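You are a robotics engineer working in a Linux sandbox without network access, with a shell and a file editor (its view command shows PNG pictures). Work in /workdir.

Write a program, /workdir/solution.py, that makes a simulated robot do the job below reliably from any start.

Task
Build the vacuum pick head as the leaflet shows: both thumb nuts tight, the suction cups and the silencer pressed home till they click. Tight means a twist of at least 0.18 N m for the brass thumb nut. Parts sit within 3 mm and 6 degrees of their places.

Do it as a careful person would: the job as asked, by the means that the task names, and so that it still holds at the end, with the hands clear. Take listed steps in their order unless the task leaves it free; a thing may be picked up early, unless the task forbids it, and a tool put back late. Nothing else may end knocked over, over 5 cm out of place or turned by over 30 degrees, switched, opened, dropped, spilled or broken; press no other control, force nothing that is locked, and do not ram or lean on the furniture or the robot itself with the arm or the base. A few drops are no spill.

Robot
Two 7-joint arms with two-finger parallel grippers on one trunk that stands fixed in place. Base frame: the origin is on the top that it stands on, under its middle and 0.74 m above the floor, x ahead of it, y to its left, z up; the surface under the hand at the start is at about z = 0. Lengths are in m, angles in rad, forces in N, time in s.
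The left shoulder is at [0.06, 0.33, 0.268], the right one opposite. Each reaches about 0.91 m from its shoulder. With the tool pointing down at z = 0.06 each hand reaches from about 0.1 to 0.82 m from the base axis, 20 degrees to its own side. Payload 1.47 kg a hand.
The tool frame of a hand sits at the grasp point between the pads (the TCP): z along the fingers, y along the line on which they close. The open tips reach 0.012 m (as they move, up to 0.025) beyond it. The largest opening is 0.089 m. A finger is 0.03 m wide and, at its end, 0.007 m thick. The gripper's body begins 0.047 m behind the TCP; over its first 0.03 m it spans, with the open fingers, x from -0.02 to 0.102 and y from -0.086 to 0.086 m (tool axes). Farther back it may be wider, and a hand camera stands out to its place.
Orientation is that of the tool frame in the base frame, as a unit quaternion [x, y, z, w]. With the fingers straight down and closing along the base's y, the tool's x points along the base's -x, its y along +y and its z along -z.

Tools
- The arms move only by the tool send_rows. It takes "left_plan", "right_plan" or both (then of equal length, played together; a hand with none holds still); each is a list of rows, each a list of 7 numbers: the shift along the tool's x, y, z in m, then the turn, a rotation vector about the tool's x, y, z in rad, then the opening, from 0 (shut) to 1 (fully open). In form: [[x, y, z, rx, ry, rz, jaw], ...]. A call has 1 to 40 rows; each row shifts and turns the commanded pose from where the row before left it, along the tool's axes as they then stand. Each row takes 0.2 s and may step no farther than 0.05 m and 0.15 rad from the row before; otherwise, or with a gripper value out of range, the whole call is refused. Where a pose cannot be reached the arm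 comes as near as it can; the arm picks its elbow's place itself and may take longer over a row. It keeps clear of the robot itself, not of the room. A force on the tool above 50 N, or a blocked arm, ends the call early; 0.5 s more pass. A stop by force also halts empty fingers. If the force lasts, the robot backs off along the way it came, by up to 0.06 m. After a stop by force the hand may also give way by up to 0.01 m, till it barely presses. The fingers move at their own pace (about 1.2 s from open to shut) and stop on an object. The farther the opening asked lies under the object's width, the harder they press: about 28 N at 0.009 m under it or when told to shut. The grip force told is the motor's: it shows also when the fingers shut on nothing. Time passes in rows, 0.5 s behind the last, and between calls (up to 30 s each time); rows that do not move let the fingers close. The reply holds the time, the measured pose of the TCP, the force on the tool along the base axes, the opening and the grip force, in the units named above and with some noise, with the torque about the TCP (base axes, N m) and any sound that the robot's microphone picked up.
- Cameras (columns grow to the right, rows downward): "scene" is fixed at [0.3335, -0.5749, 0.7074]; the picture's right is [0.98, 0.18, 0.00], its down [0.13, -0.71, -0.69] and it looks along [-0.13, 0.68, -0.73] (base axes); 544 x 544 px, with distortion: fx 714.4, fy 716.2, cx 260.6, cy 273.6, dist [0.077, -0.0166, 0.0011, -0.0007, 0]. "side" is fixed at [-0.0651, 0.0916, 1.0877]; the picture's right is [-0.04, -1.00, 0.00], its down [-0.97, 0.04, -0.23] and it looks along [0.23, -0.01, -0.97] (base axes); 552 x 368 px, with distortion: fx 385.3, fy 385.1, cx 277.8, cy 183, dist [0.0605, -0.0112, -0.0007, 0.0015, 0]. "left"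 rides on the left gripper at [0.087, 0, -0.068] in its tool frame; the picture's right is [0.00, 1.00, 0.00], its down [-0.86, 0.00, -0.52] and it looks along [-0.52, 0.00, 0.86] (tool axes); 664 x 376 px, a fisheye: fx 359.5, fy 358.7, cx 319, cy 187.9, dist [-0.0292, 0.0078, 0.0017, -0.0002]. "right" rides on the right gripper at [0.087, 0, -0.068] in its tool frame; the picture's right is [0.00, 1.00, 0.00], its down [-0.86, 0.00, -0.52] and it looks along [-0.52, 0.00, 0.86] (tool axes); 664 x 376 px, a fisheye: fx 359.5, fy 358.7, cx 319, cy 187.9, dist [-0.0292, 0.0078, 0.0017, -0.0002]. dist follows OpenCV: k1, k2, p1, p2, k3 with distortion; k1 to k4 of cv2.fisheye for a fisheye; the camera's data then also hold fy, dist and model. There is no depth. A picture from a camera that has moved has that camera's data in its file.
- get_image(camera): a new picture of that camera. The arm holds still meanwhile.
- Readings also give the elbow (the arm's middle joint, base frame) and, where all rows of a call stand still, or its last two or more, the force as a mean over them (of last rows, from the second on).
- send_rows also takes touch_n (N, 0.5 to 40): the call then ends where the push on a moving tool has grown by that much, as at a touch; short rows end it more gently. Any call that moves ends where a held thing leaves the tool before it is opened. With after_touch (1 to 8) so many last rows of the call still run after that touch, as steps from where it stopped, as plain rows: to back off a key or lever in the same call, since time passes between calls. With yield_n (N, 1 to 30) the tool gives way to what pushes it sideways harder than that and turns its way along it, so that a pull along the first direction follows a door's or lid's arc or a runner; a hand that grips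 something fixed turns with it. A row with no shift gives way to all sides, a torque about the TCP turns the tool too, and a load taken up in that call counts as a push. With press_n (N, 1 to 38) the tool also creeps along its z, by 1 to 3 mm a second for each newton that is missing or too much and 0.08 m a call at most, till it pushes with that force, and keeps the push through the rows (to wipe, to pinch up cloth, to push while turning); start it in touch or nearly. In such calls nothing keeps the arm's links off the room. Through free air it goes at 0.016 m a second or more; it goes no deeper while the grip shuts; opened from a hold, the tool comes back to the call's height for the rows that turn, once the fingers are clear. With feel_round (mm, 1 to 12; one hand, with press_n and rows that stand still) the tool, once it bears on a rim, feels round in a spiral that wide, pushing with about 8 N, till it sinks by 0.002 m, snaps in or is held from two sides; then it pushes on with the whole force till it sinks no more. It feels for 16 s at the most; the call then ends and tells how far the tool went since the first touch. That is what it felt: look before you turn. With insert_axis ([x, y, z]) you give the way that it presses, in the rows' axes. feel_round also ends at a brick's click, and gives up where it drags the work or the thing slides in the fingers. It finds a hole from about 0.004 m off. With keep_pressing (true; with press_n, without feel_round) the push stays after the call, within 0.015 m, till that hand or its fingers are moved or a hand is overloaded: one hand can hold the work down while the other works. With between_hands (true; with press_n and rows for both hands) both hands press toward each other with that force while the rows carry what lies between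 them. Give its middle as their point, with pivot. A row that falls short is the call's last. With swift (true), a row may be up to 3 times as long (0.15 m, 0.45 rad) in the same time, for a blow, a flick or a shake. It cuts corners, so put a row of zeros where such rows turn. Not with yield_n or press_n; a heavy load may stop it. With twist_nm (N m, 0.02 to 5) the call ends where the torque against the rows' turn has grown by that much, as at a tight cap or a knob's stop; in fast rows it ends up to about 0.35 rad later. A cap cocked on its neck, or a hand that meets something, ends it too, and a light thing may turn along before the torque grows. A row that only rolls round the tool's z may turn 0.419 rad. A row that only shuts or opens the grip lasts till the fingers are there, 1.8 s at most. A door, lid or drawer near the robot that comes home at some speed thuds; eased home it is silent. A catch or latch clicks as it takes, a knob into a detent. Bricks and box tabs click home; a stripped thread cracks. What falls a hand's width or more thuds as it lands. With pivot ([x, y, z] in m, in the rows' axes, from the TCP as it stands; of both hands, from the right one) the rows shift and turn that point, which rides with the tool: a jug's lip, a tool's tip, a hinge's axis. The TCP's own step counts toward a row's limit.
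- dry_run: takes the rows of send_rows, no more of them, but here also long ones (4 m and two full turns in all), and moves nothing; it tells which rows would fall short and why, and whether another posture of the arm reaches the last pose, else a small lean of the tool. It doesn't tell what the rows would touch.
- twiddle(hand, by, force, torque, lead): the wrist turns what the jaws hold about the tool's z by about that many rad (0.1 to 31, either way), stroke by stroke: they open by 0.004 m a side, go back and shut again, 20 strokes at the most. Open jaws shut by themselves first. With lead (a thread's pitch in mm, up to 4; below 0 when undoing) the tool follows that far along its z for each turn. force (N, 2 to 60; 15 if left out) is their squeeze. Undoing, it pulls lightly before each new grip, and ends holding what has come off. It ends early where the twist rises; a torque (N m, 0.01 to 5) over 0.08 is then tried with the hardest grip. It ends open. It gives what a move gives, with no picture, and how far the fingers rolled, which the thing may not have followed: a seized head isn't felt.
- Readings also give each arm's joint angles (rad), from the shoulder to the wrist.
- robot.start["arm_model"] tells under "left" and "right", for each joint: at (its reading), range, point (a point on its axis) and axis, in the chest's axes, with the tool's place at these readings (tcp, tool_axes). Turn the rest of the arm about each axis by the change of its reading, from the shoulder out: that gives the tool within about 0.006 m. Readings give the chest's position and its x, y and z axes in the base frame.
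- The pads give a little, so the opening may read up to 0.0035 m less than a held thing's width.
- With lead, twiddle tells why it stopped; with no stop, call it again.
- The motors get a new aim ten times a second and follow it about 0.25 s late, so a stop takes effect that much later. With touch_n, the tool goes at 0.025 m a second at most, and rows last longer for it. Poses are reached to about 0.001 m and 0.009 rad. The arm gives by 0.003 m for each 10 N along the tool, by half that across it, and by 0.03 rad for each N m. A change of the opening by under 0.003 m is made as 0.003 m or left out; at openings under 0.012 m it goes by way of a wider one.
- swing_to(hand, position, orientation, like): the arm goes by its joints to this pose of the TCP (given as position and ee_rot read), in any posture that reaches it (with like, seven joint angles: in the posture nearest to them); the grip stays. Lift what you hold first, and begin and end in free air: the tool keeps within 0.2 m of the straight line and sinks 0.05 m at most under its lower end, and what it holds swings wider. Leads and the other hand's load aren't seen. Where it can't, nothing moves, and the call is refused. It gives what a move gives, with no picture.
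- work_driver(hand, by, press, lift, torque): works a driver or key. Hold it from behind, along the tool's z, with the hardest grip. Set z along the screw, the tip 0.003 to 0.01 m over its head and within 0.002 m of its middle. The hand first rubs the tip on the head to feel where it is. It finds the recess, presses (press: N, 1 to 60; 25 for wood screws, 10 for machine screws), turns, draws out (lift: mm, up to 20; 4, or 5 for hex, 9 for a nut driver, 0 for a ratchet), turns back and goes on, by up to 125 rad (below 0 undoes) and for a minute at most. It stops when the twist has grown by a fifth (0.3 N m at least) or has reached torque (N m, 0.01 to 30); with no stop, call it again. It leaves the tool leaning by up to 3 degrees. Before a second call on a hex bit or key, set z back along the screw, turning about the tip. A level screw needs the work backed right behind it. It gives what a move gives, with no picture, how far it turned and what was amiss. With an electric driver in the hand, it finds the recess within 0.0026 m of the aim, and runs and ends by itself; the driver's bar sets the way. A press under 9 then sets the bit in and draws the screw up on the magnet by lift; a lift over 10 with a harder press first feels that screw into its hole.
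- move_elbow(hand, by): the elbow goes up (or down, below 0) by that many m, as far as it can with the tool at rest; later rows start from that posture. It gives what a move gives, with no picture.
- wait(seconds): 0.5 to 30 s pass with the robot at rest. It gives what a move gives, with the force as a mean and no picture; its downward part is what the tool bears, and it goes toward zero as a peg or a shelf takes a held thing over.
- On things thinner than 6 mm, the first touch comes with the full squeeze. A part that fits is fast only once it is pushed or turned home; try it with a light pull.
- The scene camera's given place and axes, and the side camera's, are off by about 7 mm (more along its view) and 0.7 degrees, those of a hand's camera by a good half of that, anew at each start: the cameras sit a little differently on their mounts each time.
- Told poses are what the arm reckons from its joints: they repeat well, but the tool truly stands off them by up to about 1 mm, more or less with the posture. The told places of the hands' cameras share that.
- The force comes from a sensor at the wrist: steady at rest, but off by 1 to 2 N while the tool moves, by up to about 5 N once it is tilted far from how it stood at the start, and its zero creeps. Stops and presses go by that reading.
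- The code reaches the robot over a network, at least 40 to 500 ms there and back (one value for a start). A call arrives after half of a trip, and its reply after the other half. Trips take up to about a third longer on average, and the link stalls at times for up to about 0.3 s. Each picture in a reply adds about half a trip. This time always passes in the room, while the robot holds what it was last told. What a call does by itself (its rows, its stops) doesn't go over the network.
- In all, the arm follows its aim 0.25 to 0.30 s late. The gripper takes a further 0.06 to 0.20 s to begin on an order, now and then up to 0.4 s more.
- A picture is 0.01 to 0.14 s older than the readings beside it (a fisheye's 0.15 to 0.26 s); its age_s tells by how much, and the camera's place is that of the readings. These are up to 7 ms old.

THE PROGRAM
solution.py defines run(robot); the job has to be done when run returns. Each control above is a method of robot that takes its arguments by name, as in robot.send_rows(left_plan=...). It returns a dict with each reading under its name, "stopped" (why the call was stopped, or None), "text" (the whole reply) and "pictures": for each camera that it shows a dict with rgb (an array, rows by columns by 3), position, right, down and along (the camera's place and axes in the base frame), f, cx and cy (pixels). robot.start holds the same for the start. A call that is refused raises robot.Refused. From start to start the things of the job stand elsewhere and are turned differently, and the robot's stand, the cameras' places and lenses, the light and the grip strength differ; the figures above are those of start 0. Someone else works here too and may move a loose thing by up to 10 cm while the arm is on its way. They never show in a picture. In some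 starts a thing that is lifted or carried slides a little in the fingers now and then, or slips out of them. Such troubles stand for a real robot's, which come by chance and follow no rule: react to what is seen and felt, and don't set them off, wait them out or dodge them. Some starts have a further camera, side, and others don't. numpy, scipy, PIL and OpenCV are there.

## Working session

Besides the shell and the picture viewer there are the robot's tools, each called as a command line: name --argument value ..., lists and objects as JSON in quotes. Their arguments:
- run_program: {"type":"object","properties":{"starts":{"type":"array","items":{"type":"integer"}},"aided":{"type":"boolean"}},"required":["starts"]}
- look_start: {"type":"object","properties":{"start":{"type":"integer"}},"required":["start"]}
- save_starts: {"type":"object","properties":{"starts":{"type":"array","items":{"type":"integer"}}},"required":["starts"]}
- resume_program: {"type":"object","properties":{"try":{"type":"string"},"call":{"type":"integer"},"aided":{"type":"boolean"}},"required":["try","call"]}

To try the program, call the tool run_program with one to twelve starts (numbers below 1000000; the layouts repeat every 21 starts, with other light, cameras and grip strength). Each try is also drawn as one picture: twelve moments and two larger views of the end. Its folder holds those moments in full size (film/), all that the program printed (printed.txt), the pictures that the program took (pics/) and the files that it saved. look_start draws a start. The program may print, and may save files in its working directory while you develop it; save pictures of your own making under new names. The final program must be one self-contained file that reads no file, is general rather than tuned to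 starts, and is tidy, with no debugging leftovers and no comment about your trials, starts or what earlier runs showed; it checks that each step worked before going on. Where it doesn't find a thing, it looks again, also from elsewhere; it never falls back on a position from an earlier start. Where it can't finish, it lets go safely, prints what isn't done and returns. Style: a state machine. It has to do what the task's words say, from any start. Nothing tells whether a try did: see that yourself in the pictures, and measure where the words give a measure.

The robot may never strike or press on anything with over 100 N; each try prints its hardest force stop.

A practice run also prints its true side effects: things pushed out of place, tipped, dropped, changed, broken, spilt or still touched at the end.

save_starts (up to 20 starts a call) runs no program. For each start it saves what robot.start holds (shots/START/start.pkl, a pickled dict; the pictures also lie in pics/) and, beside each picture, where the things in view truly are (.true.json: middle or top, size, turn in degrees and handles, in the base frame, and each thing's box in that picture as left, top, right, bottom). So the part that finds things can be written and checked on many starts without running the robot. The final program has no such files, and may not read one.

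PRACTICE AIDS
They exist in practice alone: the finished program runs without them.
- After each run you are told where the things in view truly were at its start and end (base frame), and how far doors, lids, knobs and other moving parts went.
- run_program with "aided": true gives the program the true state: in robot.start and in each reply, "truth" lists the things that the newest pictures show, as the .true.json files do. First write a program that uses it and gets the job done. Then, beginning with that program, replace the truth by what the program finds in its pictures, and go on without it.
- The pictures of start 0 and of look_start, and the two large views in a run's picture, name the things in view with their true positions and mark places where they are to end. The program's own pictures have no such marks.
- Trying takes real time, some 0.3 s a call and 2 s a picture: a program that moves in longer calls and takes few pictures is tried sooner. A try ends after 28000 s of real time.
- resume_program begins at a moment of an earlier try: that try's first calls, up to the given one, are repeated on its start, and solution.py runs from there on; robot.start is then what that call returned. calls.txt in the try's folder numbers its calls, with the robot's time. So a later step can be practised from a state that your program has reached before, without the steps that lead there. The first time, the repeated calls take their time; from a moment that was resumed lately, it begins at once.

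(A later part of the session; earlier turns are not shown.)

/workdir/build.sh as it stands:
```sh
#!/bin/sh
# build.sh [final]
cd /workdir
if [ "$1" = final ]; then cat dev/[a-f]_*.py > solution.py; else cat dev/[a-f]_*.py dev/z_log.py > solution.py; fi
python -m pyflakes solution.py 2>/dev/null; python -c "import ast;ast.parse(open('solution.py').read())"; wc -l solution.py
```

```bash
cd /workdir; cat runs/022_start9/trace.txt | cut -c1-220 | grep -v '^ *\[.*\] *send' | head -120
```

```text
  252.0    send_rows l 1  [0.3000 0.1401 0.2703] [-0.2, 0.2, -0.2] [-0.03, -0.03, -0.01] 0.089 [0.7, -0.6, 0.0, 2.5, 0.0, 1.3, -0.6]  
  253.0    swing_to l 0  [0.3000 0.1401 0.2703] [-0.2, 0.3, -0.1] [-0.04, -0.03, -0.01] 0.089 [0.7, -0.6, 0.0, 2.5, 0.0, 1.3, -0.6]  
  254.3   picture 0
  254.3 CHOOSE
  254.3   errand left gasket att 0 -> DRAG cost 1.7 open 0.030 lean 0 [0.2770 0.1232 0.0498] [0.2502 0.1653 0.0103] cpu 1.1
  254.3 APPROACH
  258.3    swing_to l 0  [0.2774 0.1231 0.1352] [0.4, 0.1, 0.3] [-0.01, 0.06, 0.01] 0.089 [0.7, -0.5, 0.0, 2.8, 0.0, 0.8, -0.3]  
  260.3    send_rows l 1  [0.2773 0.1233 0.1347] [0.0, 0.0, -0.1] [0.01, 0.0, 0.01] 0.0301 [0.7, -0.5, 0.0, 2.8, 0.0, 0.8, -0.3]  
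  261.6   picture 1
  261.6 CHOOSE
  261.6   errand left gasket att 0 -> DRAG cost 1.3 open 0.030 lean 0 [0.2774 0.1228 0.0553] [0.2506 0.1650 0.0154] cpu 0.4
  261.6 DRAG
  265.4    send_rows l 1  [0.2773 0.1233 0.1347] [0.0, 0.1, 0.0] [-0.02, -0.01, 0.01] 0.0 [0.7, -0.5, 0.0, 2.8, 0.0, 0.8, -0.3]  
  267.3    send_rows l 4  [0.2773 0.1234 0.0707] [0.2, 0.4, 0.4] [-0.05, 0.03, 0.01] 0.0 [0.7, -0.3, 0.0, 2.8, 0.0, 0.6, -0.3]  
  271.0    send_rows l 24 {'touch_n': 3} [0.2771 0.1230 0.0467] [-1.1, -0.1, 0.9] [-0.02, -0.04, 0.0] 0.0 [0.7, -0.2, 0.0, 2.8, 0.0, 0.5, -0.3] stopped in row 15 (left hand): the force on the tool changed by as much as w
  272.1    send_rows l 1  [0.2771 0.1226 0.0466] [-3.0, 0.7, 6.0] [-0.03, -0.04, 0.01] 0.0 [0.7, -0.2, 0.0, 2.8, 0.0, 0.5, -0.3]  
  273.5    send_rows l 3 {'touch_n': 15} [0.2721 0.1307 0.0456] [-1.6, -2.2, 2.2] [0.0, -0.04, 0.0] 0.0 [0.7, -0.2, 0.0, 2.9, 0.0, 0.5, -0.3]  
  274.5    send_rows l 1  [0.2721 0.1309 0.0455] [-2.2, -2.3, 4.8] [0.05, -0.02, 0.01] 0.0 [0.7, -0.2, 0.0, 2.9, 0.0, 0.5, -0.3]  
  275.5    send_rows l 1  [0.2721 0.1309 0.0454] [-3.1, -1.6, 7.7] [0.07, -0.01, 0.02] 0.0 [0.7, -0.2, 0.0, 2.9, 0.0, 0.5, -0.3]  
  277.0    send_rows l 3 {'touch_n': 15} [0.2671 0.1387 0.0451] [-3.3, -4.0, 6.3] [-0.07, 0.02, 0.0] 0.0 [0.7, -0.2, 0.0, 2.9, 0.0, 0.4, -0.3]  
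  278.4    send_rows l 3 {'touch_n': 15} [0.2618 0.1470 0.0447] [-1.7, -3.1, 4.7] [-0.05, -0.09, -0.03] 0.0 [0.7, -0.3, 0.0, 2.9, 0.0, 0.5, -0.3]  
  279.4    send_rows l 1  [0.2618 0.1471 0.0447] [-1.8, -2.7, 4.9] [-0.07, -0.11, -0.03] 0.0 [0.7, -0.3, 0.0, 2.9, 0.0, 0.5, -0.3]  
  280.5    send_rows l 1  [0.2617 0.1471 0.0446] [-1.6, -1.4, 7.3] [-0.04, -0.11, -0.02] 0.0 [0.7, -0.3, 0.0, 2.9, 0.0, 0.4, -0.3]  
  281.9    send_rows l 3 {'touch_n': 15} [0.2558 0.1550 0.0441] [-3.0, -4.1, 7.1] [-0.07, 0.0, -0.03] 0.0 [0.7, -0.3, 0.0, 3.0, 0.0, 0.5, -0.3]  
  283.5    send_rows l 3 {'touch_n': 15} [0.2506 0.1631 0.0438] [-1.9, -3.7, 5.5] [0.04, -0.08, -0.01] 0.0 [0.7, -0.3, 0.0, 3.0, 0.0, 0.5, -0.3]  
  285.3    send_rows l 5  [0.2779 0.1232 0.1404] [-0.3, 0.3, -0.6] [-0.05, -0.04, 0.0] 0.0 [0.7, -0.5, 0.0, 2.8, 0.0, 0.9, -0.3]  
  287.0    send_rows l 1  [0.2781 0.1230 0.1406] [-0.2, 0.2, -0.5] [-0.03, -0.03, 0.0] 0.0301 [0.7, -0.5, 0.0, 2.8, 0.0, 0.9, -0.3]  
  288.3   picture 2
  288.3 CHOOSE
  288.3   errand left gasket att 0 -> DRAG cost 0.8 open 0.030 lean -15 [0.2514 0.1560 0.0541] [0.2078 0.1895 0.0123] cpu 0.6
  288.3 APPROACH
  291.9    swing_to l 0  [0.2560 0.1473 0.1375] [0.1, -0.2, 0.2] [0.03, 0.01, 0.01] 0.0301 [0.8, -0.4, -0.0, 2.6, -0.1, 1.1, -0.2]  
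  293.2   picture 3
  293.2 CHOOSE
  293.2   errand left gasket att 0 -> DRAG cost 0.9 open 0.030 lean -15 [0.2526 0.1539 0.0563] [0.2090 0.1874 0.0143] cpu 0.3
  293.2 DRAG
  296.8    send_rows l 1  [0.2561 0.1472 0.1374] [0.2, -0.2, 0.2] [0.03, 0.02, 0.01] 0.0 [0.8, -0.4, -0.0, 2.6, -0.1, 1.1, -0.2]  
  298.8    send_rows l 4  [0.2524 0.1542 0.0714] [-0.2, 0.0, -0.5] [0.01, 0.0, 0.0] 0.0 [0.8, -0.2, 0.0, 2.7, -0.1, 0.9, -0.2]  
  303.0    send_rows l 22 {'touch_n': 3} [0.2524 0.1534 0.0420] [-0.3, -0.5, 0.6] [0.05, -0.01, 0.0] 0.0 [0.8, -0.1, 0.0, 2.8, -0.1, 0.7, -0.2] stopped in row 17 (left hand): the force on the tool changed by as much as w
  304.0    send_rows l 1  [0.2525 0.1534 0.0418] [-2.0, -1.5, 5.0] [0.06, 0.02, -0.02] 0.0 [0.8, -0.1, 0.0, 2.8, -0.1, 0.7, -0.2]  
  305.4    send_rows l 3 {'touch_n': 15} [0.2437 0.1596 0.0398] [-0.2, -0.1, -0.3] [0.05, -0.02, 0.0] 0.0 [0.8, -0.1, 0.0, 2.8, -0.1, 0.7, -0.2]  
  306.8    send_rows l 7 {'touch_n': 3} [0.2438 0.1592 0.0395] [-0.4, -0.1, 0.7] [-0.01, -0.05, 0.0] 0.0 [0.8, -0.1, 0.0, 2.8, -0.1, 0.7, -0.2] stopped in row 2 (left hand): the force on the tool changed by as much as wa
  307.8    send_rows l 1  [0.2439 0.1591 0.0393] [-1.6, 1.3, 6.2] [0.05, -0.06, 0.03] 0.0 [0.8, -0.1, 0.0, 2.8, -0.1, 0.7, -0.2]  
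  309.2    send_rows l 3 {'touch_n': 15} [0.2358 0.1654 0.0368] [-0.3, -0.1, -0.2] [0.02, -0.05, 0.0] 0.0 [0.8, -0.2, 0.0, 2.8, -0.1, 0.7, -0.2]  
  311.0    send_rows l 5 {'touch_n': 3} [0.2359 0.1652 0.0289] [-0.1, 0.0, 0.1] [0.01, -0.02, 0.02] 0.0 [0.8, -0.1, 0.0, 2.8, -0.1, 0.7, -0.2]  
  312.1    send_rows l 1  [0.2362 0.1652 0.0274] [-0.2, 0.1, 2.4] [-0.02, 0.02, 0.01] 0.0 [0.8, -0.1, 0.0, 2.8, -0.1, 0.7, -0.2]  
  313.5    send_rows l 3 {'touch_n': 15} [0.2279 0.1703 0.0275] [1.6, -0.7, 2.8] [-0.07, -0.02, 0.03] 0.0 [0.8, -0.1, 0.0, 2.9, -0.1, 0.7, -0.2]  
  314.9    send_rows l 3 {'touch_n': 15} [0.2199 0.1765 0.0273] [1.7, -0.8, 2.8] [-0.01, -0.05, 0.02] 0.0 [0.8, -0.2, 0.0, 2.9, -0.1, 0.7, -0.2]  
  316.4    send_rows l 3 {'touch_n': 15} [0.2113 0.1817 0.0272] [1.2, -1.1, 3.3] [-0.07, -0.11, 0.02] 0.0 [0.8, -0.2, 0.0, 2.9, -0.1, 0.7, -0.2]  
  318.4    send_rows l 6  [0.2581 0.1463 0.1397] [-0.6, 0.0, 0.0] [0.01, -0.08, -0.01] 0.0 [0.8, -0.4, 0.0, 2.6, -0.1, 1.1, -0.2]  
  320.0    send_rows l 1  [0.2581 0.1459 0.1396] [-0.5, 0.0, 0.1] [0.01, -0.07, -0.01] 0.0301 [0.8, -0.4, 0.0, 2.6, -0.1, 1.1, -0.2]  
  321.3   picture 4
  321.3 CHOOSE
  321.3   errand left gasket att 0 -> aside cost 4.2 open 0.064 lean -30 [0.1792 0.2400 0.0269] [0.4800 -0.0400 0.0000] cpu 4.0
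  321.3 APPROACH
  328.8    swing_to l 0  [0.1904 0.2243 0.1070] [0.2, 0.3, -0.3] [0.01, 0.03, 0.04] 0.0301 [0.8, -0.4, -0.0, 2.8, -0.1, 1.3, -0.1]  
  330.4    send_rows l 1  [0.1906 0.2240 0.1070] [0.2, 0.2, -0.3] [0.02, 0.04, 0.04] 0.064 [0.8, -0.4, -0.0, 2.8, -0.1, 1.3, -0.1]  
  331.6   picture 5
  331.6 CHOOSE
  331.6   errand left gasket att 0 -> aside cost 4.2 open 0.064 lean -30 [0.1787 0.2408 0.0269] [0.4800 -0.0400 0.0000] cpu 4.1
  331.6 GRASP
  338.3    send_rows l 4  [0.1837 0.2325 0.0446] [-0.1, -0.1, 0.0] [0.02, -0.02, 0.01] 0.064 [0.8, -0.2, -0.0, 2.9, -0.1, 1.0, -0.1]  
  340.3    send_rows l 6 {'touch_n': 4} [0.1785 0.2412 0.0276] [-0.1, 0.1, -0.2] [0.01, 0.0, 0.03] 0.064 [0.8, -0.2, -0.0, 2.9, -0.1, 0.9, -0.1]  
  342.3    send_rows l 1  [0.1785 0.2411 0.0277] [-0.3, 0.0, 0.2] [0.02, 0.0, 0.03] 0.048 [0.8, -0.2, -0.0, 2.9, -0.1, 0.9, -0.1]  
  343.9    send_rows l 4  [0.1896 0.2243 0.1070] [0.5, 0.3, -0.4] [-0.01, 0.08, 0.07] 0.048 [0.8, -0.4, 0.0, 2.8, -0.1, 1.3, -0.1]  
  343.9 CARRY
  346.0    swing_to l 0  [0.4047 0.0318 0.1081] [0.0, 0.2, -0.3] [0.0, 0.0, 0.01] 0.048 [0.9, 0.4, 0.0, 1.9, -0.3, 1.3, -0.5]  
  347.3   picture 6
  347.3 SET_DOWN
  350.3    send_rows l 6  [0.4802 0.0530 0.0476] [-0.1, 0.0, -0.2] [0.04, -0.02, 0.0] 0.048 [0.8, 0.6, -0.0, 1.7, -0.4, 1.2, -0.6]  
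  352.9    send_rows l 8 {'touch_n': 3} [0.4798 0.0535 0.0277] [0.1, 0.2, 0.0] [0.02, 0.04, 0.04] 0.048 [0.8, 0.7, -0.0, 1.7, -0.4, 1.2, -0.6] stopped in row 8 (left hand): the force on the tool changed by as much as was
  352.9 RELEASE
  354.4    send_rows l 1  [0.4798 0.0535 0.0277] [0.0, 0.2, -0.2] [-0.01, 0.0, 0.02] 0.0643 [0.8, 0.7, -0.0, 1.7, -0.4, 1.2, -0.6]  
  356.0    send_rows l 4  [0.4794 0.0336 0.1076] [-0.4, 0.3, -0.8] [0.04, -0.04, -0.01] 0.0643 [0.8, 0.6, -0.0, 1.6, -0.4, 1.3, -0.6]  
  357.3   picture 7
  357.3 CHOOSE
  357.3   errand left gasket att 0 -> gasket over the studs cost 1.6 open 0.064 lean 0 [0.4798 -0.0387 0.0223] [0.3086 0.1422 0.0237] cpu 1.2
  357.3 APPROACH
  360.6    swing_to l 0  [0.4795 -0.0385 0.1077] [0.0, 0.1, -0.4] [-0.01, 0.01, 0.0] 0.0643 [0.7, 0.4, 0.0, 1.8, -0.0, 0.9, -0.8]  
  361.8   picture 8
  361.8 CHOOSE
  361.8   errand left gasket att 0 -> gasket over the studs cost 1.5 open 0.064 lean 0 [0.4803 -0.0393 0.0223] [0.3086 0.1422 0.0237] cpu 0.8
  361.8 GRASP
  365.1    send_rows l 4  [0.4807 -0.0391 0.0425] [0.1, 0.3, 0.3] [-0.04, 0.01, 0.0] 0.0643 [0.7, 0.5, 0.0, 1.9, -0.0, 0.7, -0.8]  
  367.1    send_rows l 6 {'touch_n': 4} [0.4807 -0.0390 0.0227] [-0.2, 0.1, 0.2] [-0.01, -0.03, 0.01] 0.0643 [0.7, 0.6, 0.0, 1.9, -0.0, 0.7, -0.8]  
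  369.3    send_rows l 1  [0.4806 -0.0391 0.0232] [-0.2, 0.3, 0.1] [-0.04, -0.02, 0.01] 0.048 [0.7, 0.6, 0.0, 1.9, -0.0, 0.7, -0.8]  
  370.9    send_rows l 4  [0.4796 -0.0389 0.1071] [0.0, 0.1, -0.6] [-0.01, 0.0, 0.0] 0.048 [0.7, 0.4, 0.1, 1.8, -0.0, 0.9, -0.8]  
  370.9 CARRY
  374.6    swing_to l 0  [0.2155 0.1747 0.1499] [0.2, 0.1, -0.3] [0.0, 0.04, 0.01] 0.048 [0.8, -0.9, 0.0, 3.0, 0.0, 1.1, 1.5]  
  376.0    swing_to l 0  [0.2366 0.1695 0.1534] [0.0, -0.4, 0.2] [0.07, 0.02, -0.01] 0.0189 [0.7, -0.8, 0.0, 2.9, 0.0, 1.0, 1.7] stopped (left hand): the held thing left the tool; the commanded pose is now the measured o
  376.0   POSTURE OFF [ 0.4 -0.3  0.   2.6  0.   0.8  2.5]
  376.0 TROUBLE CARRY the gasket is not in the fingers
  376.0 RECOVER
  379.3    send_rows l 1  [0.2363 0.1697 0.1533] [0.0, -0.1, -0.1] [0.02, 0.01, -0.01] 0.064 [0.7, -0.8, 0.0, 2.9, 0.0, 1.0, 1.7]  
  380.6   picture 9
  380.6 CHOOSE
  380.6   errand left gasket att 0 -> gasket over the studs cost 2.1 open 0.064 lean 3 [0.2280 0.1413 0.0253] [0.3081 0.1419 0.0238] cpu 1.0
  380.6 APPROACH
  383.7    swing_to l 0  [0.2243 0.1418 0.1100] [0.2, 0.5, 0.2] [-0.08, 0.04, -0.01] 0.064 [0.9, -0.7, 0.0, 3.0, -0.1, 0.8, 1.8]  
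  385.0   picture 10
  385.0 CHOOSE
  385.0   errand left gasket att 0 -> aside cost 2.6 open 0.064 lean 10 [0.2235 0.1367 0.0357] [0.4200 -0.0600 0.0000] cpu 2.8
  385.0 GRASP
  390.3    send_rows l 4  [0.2202 0.1348 0.0559] [0.3, -0.1, 0.0] [0.0, 0.04, 0.01] 0.064 [0.8, -0.4, 0.2, 3.0, -0.2, 0.5, 2.1]  
  392.1    send_rows l 5 {'touch_n': 4} [0.2232 0.1368 0.0358] [0.7, 0.3, -0.2] [-0.06, 0.1, 0.02] 0.064 [0.7, -0.3, 0.3, 3.0, -0.3, 0.4, 2.1]  
  394.3    send_rows l 1  [0.2232 0.1367 0.0358] [0.4, 0.4, 0.4] [-0.06, 0.08, 0.01] 0.048 [0.7, -0.3, 0.3, 3.0, -0.3, 0.4, 2.1]  
  396.1    send_rows l 4  [0.2163 0.1337 0.1208] [0.5, 0.1, -0.7] [-0.01, 0.08, 0.0] 0.048 [0.9, -0.7, 0.2, 3.0, -0.1, 0.8, 2.0]  
  396.1 CARRY
  398.2    swing_to l 0  [0.3734 0.0065 0.1061] [0.1, 0.0, -0.4] [0.0, 0.05, 0.0] 0.048 [0.8, 0.1, 0.0, 2.3, -0.0, 0.7, 1.1]  
  399.4   picture 11
  399.4 SET_DOWN
  402.6    send_rows l 6  [0.3929 -0.0673 0.0413] [0.1, 0.2, -0.3] [-0.02, 0.03, 0.0] 0.048 [0.8, 0.4, 0.0, 2.0, -0.0, 0.7, 1.2]  
  405.0    send_rows l 8 {'touch_n': 3} [0.3929 -0.0671 0.0232] [-0.2, 0.6, 1.0] [0.0, 0.06, 0.0] 0.048 [0.8, 0.5, 0.0, 2.0, -0.0, 0.6, 1.2] stopped in row 8 (left hand): the force on the tool changed by as much as was a
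  406.0    send_rows l 1  [0.3930 -0.0672 0.0232] [0.1, 0.4, 0.6] [0.02, 0.07, 0.01] 0.048 [0.8, 0.5, 0.0, 2.0, -0.0, 0.6, 1.2]  
  407.1    send_rows l 1  [0.3930 -0.0673 0.0231] [-0.6, 1.0, 2.7] [0.02, 0.07, 0.01] 0.048 [0.8, 0.5, 0.0, 2.0, -0.0, 0.6, 1.2]  
  407.1 RELEASE
  408.9    send_rows l 1  [0.3926 -0.0668 0.0217] [0.0, 0.0, 0.1] [0.0, 0.01, 0.01] 0.064 [0.8, 0.5, 0.0, 2.0, -0.0, 0.6, 1.2]  
  410.5    send_rows l 4  [0.3924 -0.0670 0.1074] [0.3, -0.1, -0.1] [0.02, 0.05, -0.01] 0.064 [0.8, 0.3, 0.1, 2.0, -0.0, 0.8, 1.2]  
  411.8   picture 12
  411.8 CHOOSE
```

View /workdir/runs/022_start9/film.png

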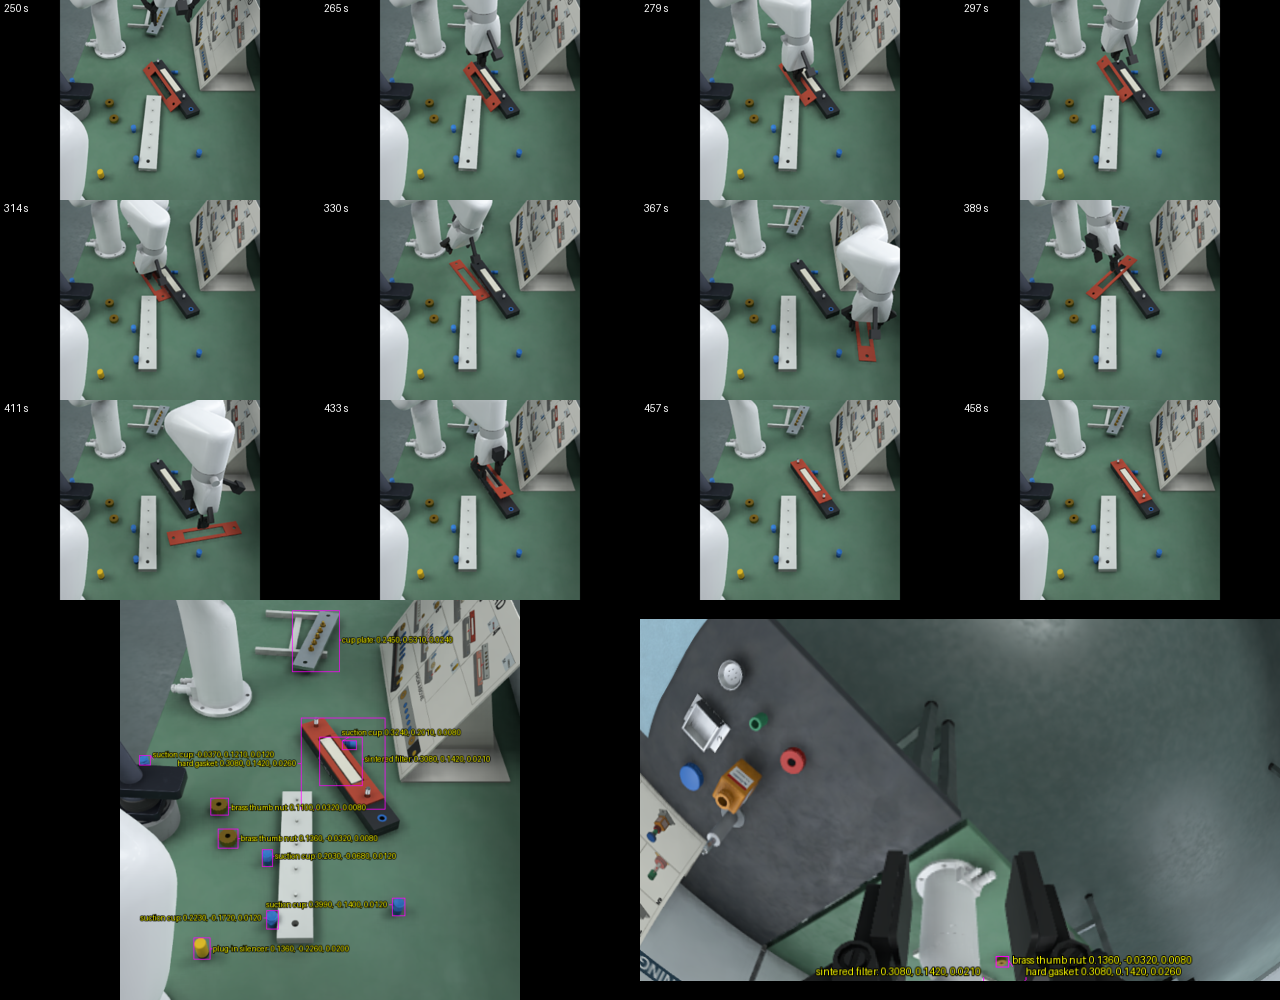

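```bash
cd /workdir; ./build.sh; export OMP_NUM_THREADS=1; time P=0.3 python tmp/smoke.py 6 2>&1 | tail -15; grep -n "^RESUME" solution.py | cut -c1-100
```

```text
2308 solution.py
CARRY: there is no place to leave the gasket
CARRY: there is no place to leave the gasket
CARRY: there is no place to leave the gasket
CARRY: there is no place to leave the gasket
CARRY: there is no place to leave the gasket
CARRY: there is no place to leave the gasket
CARRY: there is no place to leave the gasket
CARRY: there is no place to leave the gasket
CARRY: there is no place to leave the gasket
CARRY: there is no place to leave the gasket
CARRY: there is no place to leave the gasket
CARRY: there is no place to leave the gasket
CARRY: there is no place to leave the gasket
Not done: gasket over the studs, cup plate over the studs, thumb nut 1 tight, thumb nut 2 tight, suction cup 1 clicked home, suction cup 2 clicked home, suction cup 3 clicked home, suction cup 4 clicked home, suction cup 5 clicked home, silencer clicked home
6 calls 80
2244:RESUME=''
real	0m10.537s
user	0m9.937s
sys	0m0.573s
```

```bash
cd /workdir; cat tmp/smoke.py; cat dev/f_job.py
```

```text
# stand-in robot: runs the state machine with oracle sight and a toy contact model, to catch code errors
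import sys
exec(open('tmp/t21.py').read().split("def drawmap")[0])
import traceback,random
class Fake:
    class Refused(Exception): pass
    def __init__(s,seed):
        s.r=random.Random(seed);s.T={h:parked(h) for h in HANDS};s.aim=dict(s.T);s.w={h:WIDEST for h in HANDS};s.job=None;s.n=0;s.heard=None;s.turned=0;s.slipped=False;s.p=float(os.environ.get('P',0));s.floor=None
        s.start=s.reply()
    def reply(s,stop=None):
        d={'stopped':stop,'text':'every row is in reach','heard':s.heard};s.heard=None;s.n+=1
        for h in HANDS:
            T=s.aim[h].copy();f=np.zeros(3);j=s.job
            if j and j.arm.hand==h and s.level() is not None and T[2,3]<s.level(): f[2]=(s.level()-T[2,3])/.00045;T[2,3]=s.level()
            op=s.w[h] or (0 if s.slipped else j.errand.thing.kind.width)
            d.update({h+'_position':T[:3,3],h+'_ee_rot':Rotation.from_matrix(T[:3,:3]).as_quat(),h+'_joint angles':posture(h,T)[0],h+'_opening':op,h+'_force':f,h+'_wrist_torque':[0,0,.35*(s.turned>37)]})
            if f[2]>22 and s.floor is None and s.r.random()>s.p: d['heard']='snap'
        return d
    def level(s):
        j=s.job;e=j.errand
        if not(j.holding and e.target is not None and np.linalg.norm(e.place[:2,3]-s.aim[e.hand][:2,3])<.01): return None
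        return e.place[2,3]+((e.seat.sunk if s.floor is None else e.seat.entry)-e.seat.home if e.seat else 0)
    def dry_run(s,**k): return s.reply()
    def wait(s,seconds): return s.reply()
    def swing_to(s,hand,position,orientation,like):
        if s.r.random()<s.p/3: raise s.Refused('no')
        s.aim[hand]=pose(position,Rotation.from_quat(orientation).as_rotvec());s.turned=0;s.floor=1 if s.r.random()<2*s.p else None
        if s.job.holding and s.r.random()<s.p/3: s.slipped=True;return s.reply('left the tool')
        return s.reply()
    def send_rows(s,touch_n=None,twist_nm=None,feel_round=None,press_n=None,insert_axis=None,**k):
        (key,rows),=k.items();h=key.split('_')[0];assert 1<=len(rows)<=40,len(rows)
        for r in rows:
            assert np.linalg.norm(r[:3])<=.05 and(np.linalg.norm(r[3:6])<=.15 or np.linalg.norm(r[3:5])==0 and abs(r[5])<=.419) and 0<=r[6]<=1,r
            s.aim[h]=s.aim[h]@pose(r[:3],r[3:6]);s.w[h]=r[6]*WIDEST;s.slipped&=r[6]==0
            if r[6]==0 and r[5]>0: s.turned+=r[5]
            if twist_nm and s.turned>37: return s.reply('torque')
            if touch_n and s.level() is not None and s.aim[h][2,3]<s.level(): s.aim[h][2,3]=s.level();return s.reply('touch')
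        if feel_round and s.r.random()>s.p: s.floor=None;s.aim[h][2,3]=s.level();return s.reply('sank')
        return s.reply()
def go(n):
    R=Fake(n);j=R.job=Job(R)
    def survey():
        j.world=world_of(n%21+21);j.planner=Planner(j.world,j.arm)
        for k,c in((NUT,2),(CUP,5)):
            for i in range(c-len(j.world.of_kind(k))): j.world.things.append(Thing(k,flat(.3,-.05*i-.1*(k is NUT))))
        lose=j.world.lose
        def lose2(t):
            lose(t);j.world.missing=[];R.lost.append(Thing(t.kind,flat(.3,R.r.uniform(-.1,.1),1.)if t.kind is not MANIFOLD else flat(*t.frame[:2,3],yaw_of(t.frame))))
        R.lost=[];j.world.lose=lose2;j.world.check_seat=lambda *a:None
        return State.CHOOSE
    def look():
        j.view=A();j.view.tool=j.arm.tool;j.view.eye=j.arm.tool[:3,3];j.view.shows=lambda p,s:np.ones(len(p),bool)
        if j.state=='search': j.world.things+=R.lost;R.lost=[]
        for t in j.world.things+[j.errand.thing]: t.fresh=R.r.random()>R.p/4
        if j.todo and not j.todo[0].kind.round and j.manifold and j.todo[0] in j.manifold.fitted and R.r.random()>R.p: j.tick_off(j.todo[0])
    j.survey=survey;j.look=look
    for st in State:
        if st is State.END: continue
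        def w(fn,name):
            def g():
                j.state=name
                try: return fn()
                except(Trouble,R.Refused): raise
                except Exception: traceback.print_exc();os._exit(1)
            return g
        setattr(j,st.name.lower(),w(getattr(j,st.name.lower()),st.name.lower()))
    j.run();print(n,'calls',R.n)
for a in sys.argv[1:]: go(int(a))


# ----------------------------------------------------------------- the job

SURVEY_STOPS = [(64, 0.014), (11, 0.03), (-42, 0.06), (-95, WIDEST)]  # headings, and openings for calibrating
LEAD, TIGHT = 0.00125, 0.3  # of the studs' thread, and the twist given to the nuts
PUSH = {CUP: 24, SILENCER: 26}
WEIGHT = {MANIFOLD: 6.6, PLATE: 2.4}
RUBS = rad([90, 0, 45, 135, 90])  # the ways in which a flat part that hangs is rubbed, from the manifold's length
MOST_TROUBLES, MOST_STEPS = 14, 160  # for each seat


class State(enum.Enum):
    SURVEY = enum.auto()    # look over the whole table and calibrate the hand cameras
    CHOOSE = enum.auto()    # decide on the next errand
    SEARCH = enum.auto()    # look elsewhere for a part that is missing
    INSPECT = enum.auto()   # look from a new side at things for which no errand is found
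    APPROACH = enum.auto()  # hover over the errand's part and look at it
    DRAG = enum.auto()      # draw a part that cannot be gripped out of its tight place
    GRASP = enum.auto()
    CARRY = enum.auto()     # bring the part over its target and look at both
    SET_DOWN = enum.auto()
    LAY_IN = enum.auto()    # a flat part
    INSERT = enum.auto()    # a round part
    PRESS = enum.auto()
    SCREW = enum.auto()
    RELEASE = enum.auto()   # let go, back off and see whether the part stays
    RECOVER = enum.auto()
    FINISH = enum.auto()
    END = enum.auto()


class Job:
    """The state machine. One arm works at a time; the other one is parked."""

    def __init__(self, robot):
        self.arms = {hand: Arm(robot, hand) for hand in HANDS}
        self.arm = self.arms["right"]
        self.world = self.planner = self.errand = self.view = None
        self.todo = list(SEATS)
        self.holding = self.retaken = False
        self.way_out = []  # poses that lead the hand from its work back into free air
        self.leads = {}    # for each missing kind, the places that have yet to be looked at
        self.troubles = self.steps = self.tries = 0

    def run(self):
        state = State.SURVEY
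        while state is not State.END:
            self.steps += 1
            if self.troubles > MOST_TROUBLES or self.steps > MOST_STEPS:
                state = State.FINISH
            try:
                state = getattr(self, state.name.lower())()
            except Exception as trouble:
                print(f"{state.name}: {trouble}")
                self.troubles += 1
                state = State.END if state is State.FINISH else State.RECOVER
        print("Not done: " + ", ".join(seat.name for seat in self.todo) if self.todo else "The pick head is built.")

    # What the states share.

    @property
    def manifold(self):
        return next(iter(self.world.of_kind(MANIFOLD)), None)

    def snapshot(self, arm):
        """A picture with the pose, the opening and the parts of the robot that go with it."""
        picture, other = arm.picture(), self.arms[OTHER[arm.hand]]
        own = arm_at(arm.hand, arm.joints)[1][BEAD_LINK < 3]
        return picture, arm.tool, arm.opening, np.vstack([FIXED_BEADS, arm_beads(other.hand, other.joints), own])

    def look(self):
        arm, errand = self.arm, self.errand
        self.view = View(*self.snapshot(arm), arm.mount, arm.tint)
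        if self.holding:
            errand.thing.frame = arm.tool @ errand.hold
            found = fit_held(self.view, errand.thing)
            errand.thing.fresh = found.quality > 0.5
            if errand.thing.fresh and distance(found.frame, errand.thing.frame) > 0.0018 * errand.thing.kind.round:
                errand.thing.frame, errand.hold = found.frame, inverse(arm.tool) @ found.frame
        seat = next(iter(self.todo), None)
        self.world.look(self.view, [errand.thing] if self.holding else [], seat)
        fitted = self.manifold.fitted if self.manifold else {}
        if seat in fitted and not seat.kind.round and seat.is_home(fitted[seat]):
            self.tick_off(seat)

    def travel(self, hand, tool, goal=None):
        """Bring a hand to a pose; if it doesn't get there, the goal that this was for takes the blame."""
        if hand != self.arm.hand:
            self.travel(self.arm.hand, parked(self.arm.hand))
            self.arm = self.planner.arm = self.arms[hand]
        load = place_beads(self.errand.hold, self.errand.thing.beads()) if self.holding else NO_LOAD
        try:
            self.arm.travel(self.planner.space(hand, self.world.things), tool, load)
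        except Trouble as trouble:
            self.check_grip()
            self.blame(tool if goal is None else goal, trouble)
        self.check_grip()

    def descend(self, way, goal):
        """Go down to a goal by some poses, if the arm can; the same poses will lead it out again."""
        if not self.arm.reaches([*way, goal]):
            self.blame(goal, "the arm cannot go all the way down")
        self.way_out = way[::-1]
        self.arm.move(*way)

    def back_off(self):
        way, self.way_out = [tool for tool in self.way_out if tool[2, 3] > self.arm.aim[2, 3] + 0.001], []
        if way:
            self.arm.move(*way)

    def blame(self, tool, why):
        """Give up on a tool pose, so that the planner prefers others."""
        self.planner.failures.append((self.arm.hand, tool))
        raise Trouble(why)

    def check_grip(self):
        if self.holding and not self.arm.grips(self.errand.thing.kind):
            raise Trouble(f"the {self.errand.thing.kind.name} is not in the fingers")

    def short_of(self, height):
        """How far the held part's underside is above a height."""
        return self.arm.tool[2, 3] - self.errand.place[2, 3] + self.errand.seat.home - height

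    def come_to_entry(self, goal):
        """Bring the held part just above its seat, unless it has been taken up there."""
        seat, place = self.errand.seat, self.errand.place
        if not self.retaken:
            entry = withdrawn(place, seat.entry - seat.home + 0.007 + 0.005 * (not seat.kind.round), 0)
            self.descend([withdrawn(place), withdrawn(place, RISE, 0), entry], goal)
        self.way_out = [withdrawn(place, RISE, 0), withdrawn(place)]
        self.check_grip()

    def check_entry(self):
        seat = self.errand.seat
        self.check_grip()
        if self.short_of(max(seat.entry - 0.003, seat.sunk + 0.003)) > 0:
            self.tries += 1
            self.blame(self.errand.place, f"the {seat.kind.name} does not find its way in")

    def tick_off(self, seat):
        self.todo.remove(seat)
        self.manifold.fitted[seat] = seat.place
        self.troubles = self.steps = 0
        self.planner.failures, self.planner.tried = [], []

    def lacking(self):
        """The kinds of which fewer are known than the job still needs, the most urgent first."""
        fitted = self.manifold.fitted if self.manifold else {}
        needed = [MANIFOLD] + [seat.kind for seat in self.todo if seat not in fitted]
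        return [kind for kind in dict.fromkeys(needed) if len(self.world.of_kind(kind)) < needed.count(kind)]

    # The states. Each returns the next one.

    def survey(self):
        for arm in self.arms.values():
            arm.move(shifted(arm.aim, max(HIGH - arm.aim[2, 3], 0.001) * UP))
        self.arm, other = sorted(self.arms.values(), key=lambda arm: arm.joints[0])
        views = []
        for arm, idle, stops in ((other, self.arm, SURVEY_STOPS), (self.arm, other, SURVEY_STOPS[::-1])):
            idle.travel(Space(idle.hand, [], arm.joints), parked(idle.hand))
            shots = []
            for heading, opening in stops:
                tool = around_base(arm.hand, 0.33, rad(heading + 7 * self.troubles), HIGH, rad(12))
                arm.travel(Space(arm.hand, [], idle.joints), tool)
                arm.grip(opening)
                shots.append(self.snapshot(arm))
            arm.tint = table_colour([shot[0] for shot in shots])
            seen = [View(*shot, MOUNT, arm.tint) for shot in shots]
            arm.mount = calibrate(seen)
            for view in seen:
                view.aim(arm.mount)
            views += seen
        self.world = World(views)
        self.planner = Planner(self.world, self.arm)
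        return State.CHOOSE

    def choose(self):
        if not self.todo:
            return State.FINISH
        self.leads = {kind: self.leads.get(kind) for kind in self.lacking()}
        if any(leads != [] for leads in self.leads.values()):
            return State.SEARCH
        seat, manifold = self.todo[0], self.manifold
        if not manifold or not (seat in manifold.fitted or self.world.of_kind(seat.kind)):
            print(f"No {seat.kind.name if manifold else MANIFOLD.name} is to be found.")
            return State.FINISH
        self.planner.daring = min(0.0005 * self.troubles, 0.004)
        errand = self.planner.next_errand(manifold, self.todo)
        if not errand:
            return State.INSPECT
        self.errand = errand
        hover = withdrawn(self.errand.pick)
        if not (self.view and self.errand.hand == self.arm.hand and alike(hover, self.view.tool)):
            return State.APPROACH
        if not self.errand.thing.fresh:
            if self.errand.thing in self.world.of_kind(NUT, CUP, SILENCER) and self.troubles % 2:
                self.world.lose(self.errand.thing)
            self.blame(self.errand.pick, f"the {self.errand.thing.kind.name} does not show clearly")
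        return State.DRAG if self.errand.hold is None else State.GRASP

    def search(self):
        kind = next(kind for kind, leads in self.leads.items() if leads != [])
        leads = self.leads[kind] = self.leads[kind] or self.planner.leads(kind)
        while leads:
            point, far = leads[0]
            vantage = self.planner.vantage(point, far)
            leads[:] = [(other, span) for other, span in leads if span != far or np.linalg.norm(other - point) > 0.05]
            if vantage:
                self.travel(*vantage)
                self.arm.grip(WIDEST)
                self.look()
                points = np.array([point] + [other for other, _ in leads])
                shown = self.view.shows(points, Solids.of(self.world.of_kind(*FLAT_KINDS)))[1:]
                leads[:] = [(other, span) for (other, span), seen in zip(leads, shown)
                            if not seen or np.linalg.norm(other - self.view.eye) > span + 0.16]
                break
        return State.CHOOSE

    def inspect(self):
        seat = self.todo[0]
        things = self.world.of_kind(seat.kind) + [self.manifold] + self.planner.neighbours(self.manifold)
        vantage = self.planner.vantage(things[self.troubles % len(things)].middle, 0.14)
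        if vantage:
            self.planner.failures.append(vantage)
            self.travel(*vantage)
            self.arm.grip(WIDEST)
        raise Trouble(f"no way is found to bring a {seat.kind.name} to its seat")

    def approach(self):
        self.travel(self.errand.hand, withdrawn(self.errand.pick), self.errand.pick)
        self.arm.grip(self.errand.opening)
        self.look()
        return State.CHOOSE

    def drag(self):
        arm, errand = self.arm, self.errand
        way = errand.target[:3, 3] - errand.thing.frame[:3, 3]
        lowest = errand.pick[2, 3] - lowest_corner(errand.pick, 0.0) + 0.001
        self.planner.failures.append((arm.hand, errand.pick))
        arm.grip(0)
        self.descend([withdrawn(errand.pick), withdrawn(errand.pick, 0.015, 0)], errand.pick)
        for _ in range(5):
            arm.lower(lowest, 6)
            arm.feel(shifted(arm.aim, way / 5), 15)
        errand.thing.frame = errand.target
        self.way_out = [withdrawn(arm.aim, RISE, 0), withdrawn(errand.pick)]
        self.back_off()
        arm.grip(errand.opening)
        self.look()
        return State.CHOOSE

    def grasp(self):
        arm, errand = self.arm, self.errand
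        pick, kind = errand.pick, errand.thing.kind
        arm.grip(errand.opening)
        self.descend([withdrawn(pick), withdrawn(pick, 0), withdrawn(pick, 0, BACK / 2)], pick)
        if arm.feel(pick, 4) and distance(arm.tool, pick) > 0.002:
            self.blame(pick, f"the fingers met something above the {kind.name}")
        arm.grip(0)
        if not arm.grips(kind):
            self.blame(pick, f"the fingers shut on {arm.opening:.4f} m instead of the {kind.name}")
        errand.hold = shifted(errand.hold, carry(inverse(arm.tool), pick[:3, 3]) * [1, 0, 1])
        self.holding, self.retaken = True, errand.thing not in self.world.things
        self.tries, arm.clicked = 0, False
        if self.retaken:
            height = self.manifold.fitted.pop(errand.seat)[2, 3]
            errand.target = shifted(arm.aim @ errand.hold, (errand.seat.home - height) * UP)
            return State.INSERT if kind.round else State.LAY_IN
        self.world.things.remove(errand.thing)
        clear = shifted(pick, escape(errand.thing))
        self.way_out = [withdrawn(pick, SKIM, 0), withdrawn(clear, SKIM, 0)] if distance(pick, clear) else []
        self.way_out += [withdrawn(clear, RISE if pick[2, 3] > 0.05 else LIFT, 0), withdrawn(clear)]
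        self.back_off()
        self.check_grip()
        return State.CARRY

    def carry(self):
        self.tries, self.retaken = self.tries + 1, False
        if self.tries > 4 and self.errand.seat:
            self.errand = self.planner.renewed(replace(self.errand, seat=None, target=None), self.manifold)
        planned = self.errand.place
        self.travel(self.errand.hand, self.planner.lookout(self.errand), planned)
        self.look()
        self.errand = errand = self.planner.renewed(self.errand, self.manifold)
        if not alike(errand.place, planned):
            return State.CARRY
        if not errand.seat:
            return State.SET_DOWN
        if not self.manifold.fresh:
            self.blame(planned, "the manifold does not show clearly")
        if errand.thing.kind.round:
            return State.INSERT
        if not errand.thing.fresh:
            self.tries += 2
            raise Trouble(f"the {errand.thing.kind.name} does not show in the fingers as it should")
        return State.LAY_IN

    def set_down(self):
        arm, place = self.arm, self.errand.place
        self.descend([withdrawn(place), withdrawn(place, LIFT, 0)], place)
        self.check_grip()
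        if arm.feel(shifted(place, -0.003 * UP), 3, 0.003) and arm.tool[2, 3] > place[2, 3] + 0.002:
            arm.bear(3 + WEIGHT.get(self.errand.thing.kind, 0), leash=arm.tool[2, 3] - place[2, 3])
        if arm.tool[2, 3] > place[2, 3] + 0.008:
            self.errand.target = None
            self.blame(place, f"the {self.errand.thing.kind.name} met something above the table")
        return State.RELEASE

    def lay_in(self):
        arm, seat, place = self.arm, self.errand.seat, self.errand.place
        sunk = shifted(place, 0 if self.retaken else (seat.sunk - seat.home) * UP)
        sunk = above(sunk, seat.kind.width, MANIFOLD.top + 0.0005)
        self.come_to_entry(sunk)
        for turn in RUBS:
            if not arm.lower(sunk[2, 3], 7):
                break
            self.check_grip()
            arm.rub(self.manifold.frame[:3, :3] @ about(2, turn)[:3, 0] * 0.003)
        else:
            self.check_entry()
        return State.RELEASE

    def insert(self):
        arm, seat, place = self.arm, self.errand.seat, self.errand.place
        sunk = shifted(place, (seat.sunk - seat.home) * UP)
        self.come_to_entry(sunk)
        if self.short_of(seat.sunk) > 0:
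            arm.feel(shifted(sunk, -0.002 * UP), 3, 0.002)
        if self.short_of(seat.sunk) > 0.002:
            arm.bear(8)
            if self.short_of(seat.sunk) > 0.003:
                arm.feel_round(PUSH.get(seat.kind, 8))
            arm.bear(0)
        self.check_entry()
        if self.short_of(seat.sunk) > 0.003:
            return State.RELEASE
        return State.SCREW if seat.kind is NUT else State.PRESS

    def press(self):
        arm, seat = self.arm, self.errand.seat
        for more in (0, 9):
            if not arm.clicked:
                arm.bear(PUSH[seat.kind] + more)
        arm.bear(0)
        if self.retaken and not arm.clicked:
            if not arm.bear(-4, leash=0.003):
                self.blame(self.errand.place, f"the {seat.kind.name} does not click and comes off")
            arm.bear(0)
        if arm.clicked or self.retaken:
            self.tick_off(seat)
        return State.RELEASE

    def screw(self):
        arm, errand, seat = self.arm, self.errand, self.errand.seat
        first, last = self.planner.stroke(arm, errand.opening)
        free_turn = 2 * np.pi * self.short_of(seat.home) / LEAD
        lowest, turned = errand.place[2, 3], 0.0
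        self.holding, self.way_out = False, [withdrawn(errand.place)]
        self.manifold.fitted[seat] = lifted(seat.sunk, seat.x)
        while turned < free_turn + 20:
            start, angle = arm.wrist, last - arm.wrist
            lead = np.clip(2 * np.pi * (arm.aim[2, 3] - lowest) / max(angle, 0.1), 0, LEAD)
            stopped = angle > 0.1 and arm.roll(angle, 0.4 if turned + angle < free_turn - 3 else 0.2, lead, twist_nm=0.12)
            turned += arm.wrist - start
            for _ in range(10 * stopped):
                if arm.torque[2] > TIGHT or arm.wrist > last + 0.1:
                    break
                arm.roll(0.05, 0.025)
            if stopped and arm.torque[2] > 0.8 * TIGHT:
                self.tick_off(seat)
                return State.RELEASE
            arm.grip(NUT.width + 0.009)
            arm.roll(first - arm.wrist, 0.41)
            arm.grip(0)
            if not arm.grips(NUT):
                break
        raise Trouble("the thumb nut does not draw tight")

    def release(self):
        arm, errand = self.arm, self.errand
        thing, seat = errand.thing, errand.seat
        self.holding, self.way_out = False, [withdrawn(arm.aim, 0), withdrawn(arm.aim)]
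        if not seat:
            thing.frame = stance(replace(thing, frame=errand.target)) if aslant(thing) else errand.target
            self.world.things.append(thing)
            self.planner.tried.append(thing.middle)
        elif seat in self.todo:
            self.manifold.fitted[seat] = lifted(max(self.short_of(0), seat.home + 0.004), seat.x)
        arm.grip(errand.opening)
        self.back_off()
        self.look()
        if seat in self.todo:
            raise Trouble(f"the {seat.kind.name} is not home")
        return State.CHOOSE

    def recover(self):
        arm = self.arm
        arm.call("wait", seconds=0.5)
        if not self.planner:
            return State.SURVEY
        if self.holding and not arm.grips(self.errand.thing.kind):
            self.holding = False
            self.errand.thing.frame = arm.tool @ self.errand.hold
            self.world.lose(self.errand.thing)
        if not self.holding and arm.width == 0:
            arm.grip(max(self.errand.opening, arm.opening + 0.007))
        self.back_off()
        if self.holding:
            self.errand = self.planner.renewed(self.errand, self.manifold)
            return State.CARRY
        self.look()
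        return State.CHOOSE

    def finish(self):
        arm = self.arm
        if self.holding:
            start = arm.aim
            arm.feel(shifted(start, -min(start[2, 3], 0.15) * UP), 3)
            self.holding, self.way_out = False, [withdrawn(arm.aim, 0), withdrawn(arm.aim)]
        if arm.width == 0:
            arm.grip(arm.opening + 0.01)
        self.back_off()
        if self.planner:
            self.travel(arm.hand, parked(arm.hand))
        return State.END


def run(robot):
    Job(robot).run()
```

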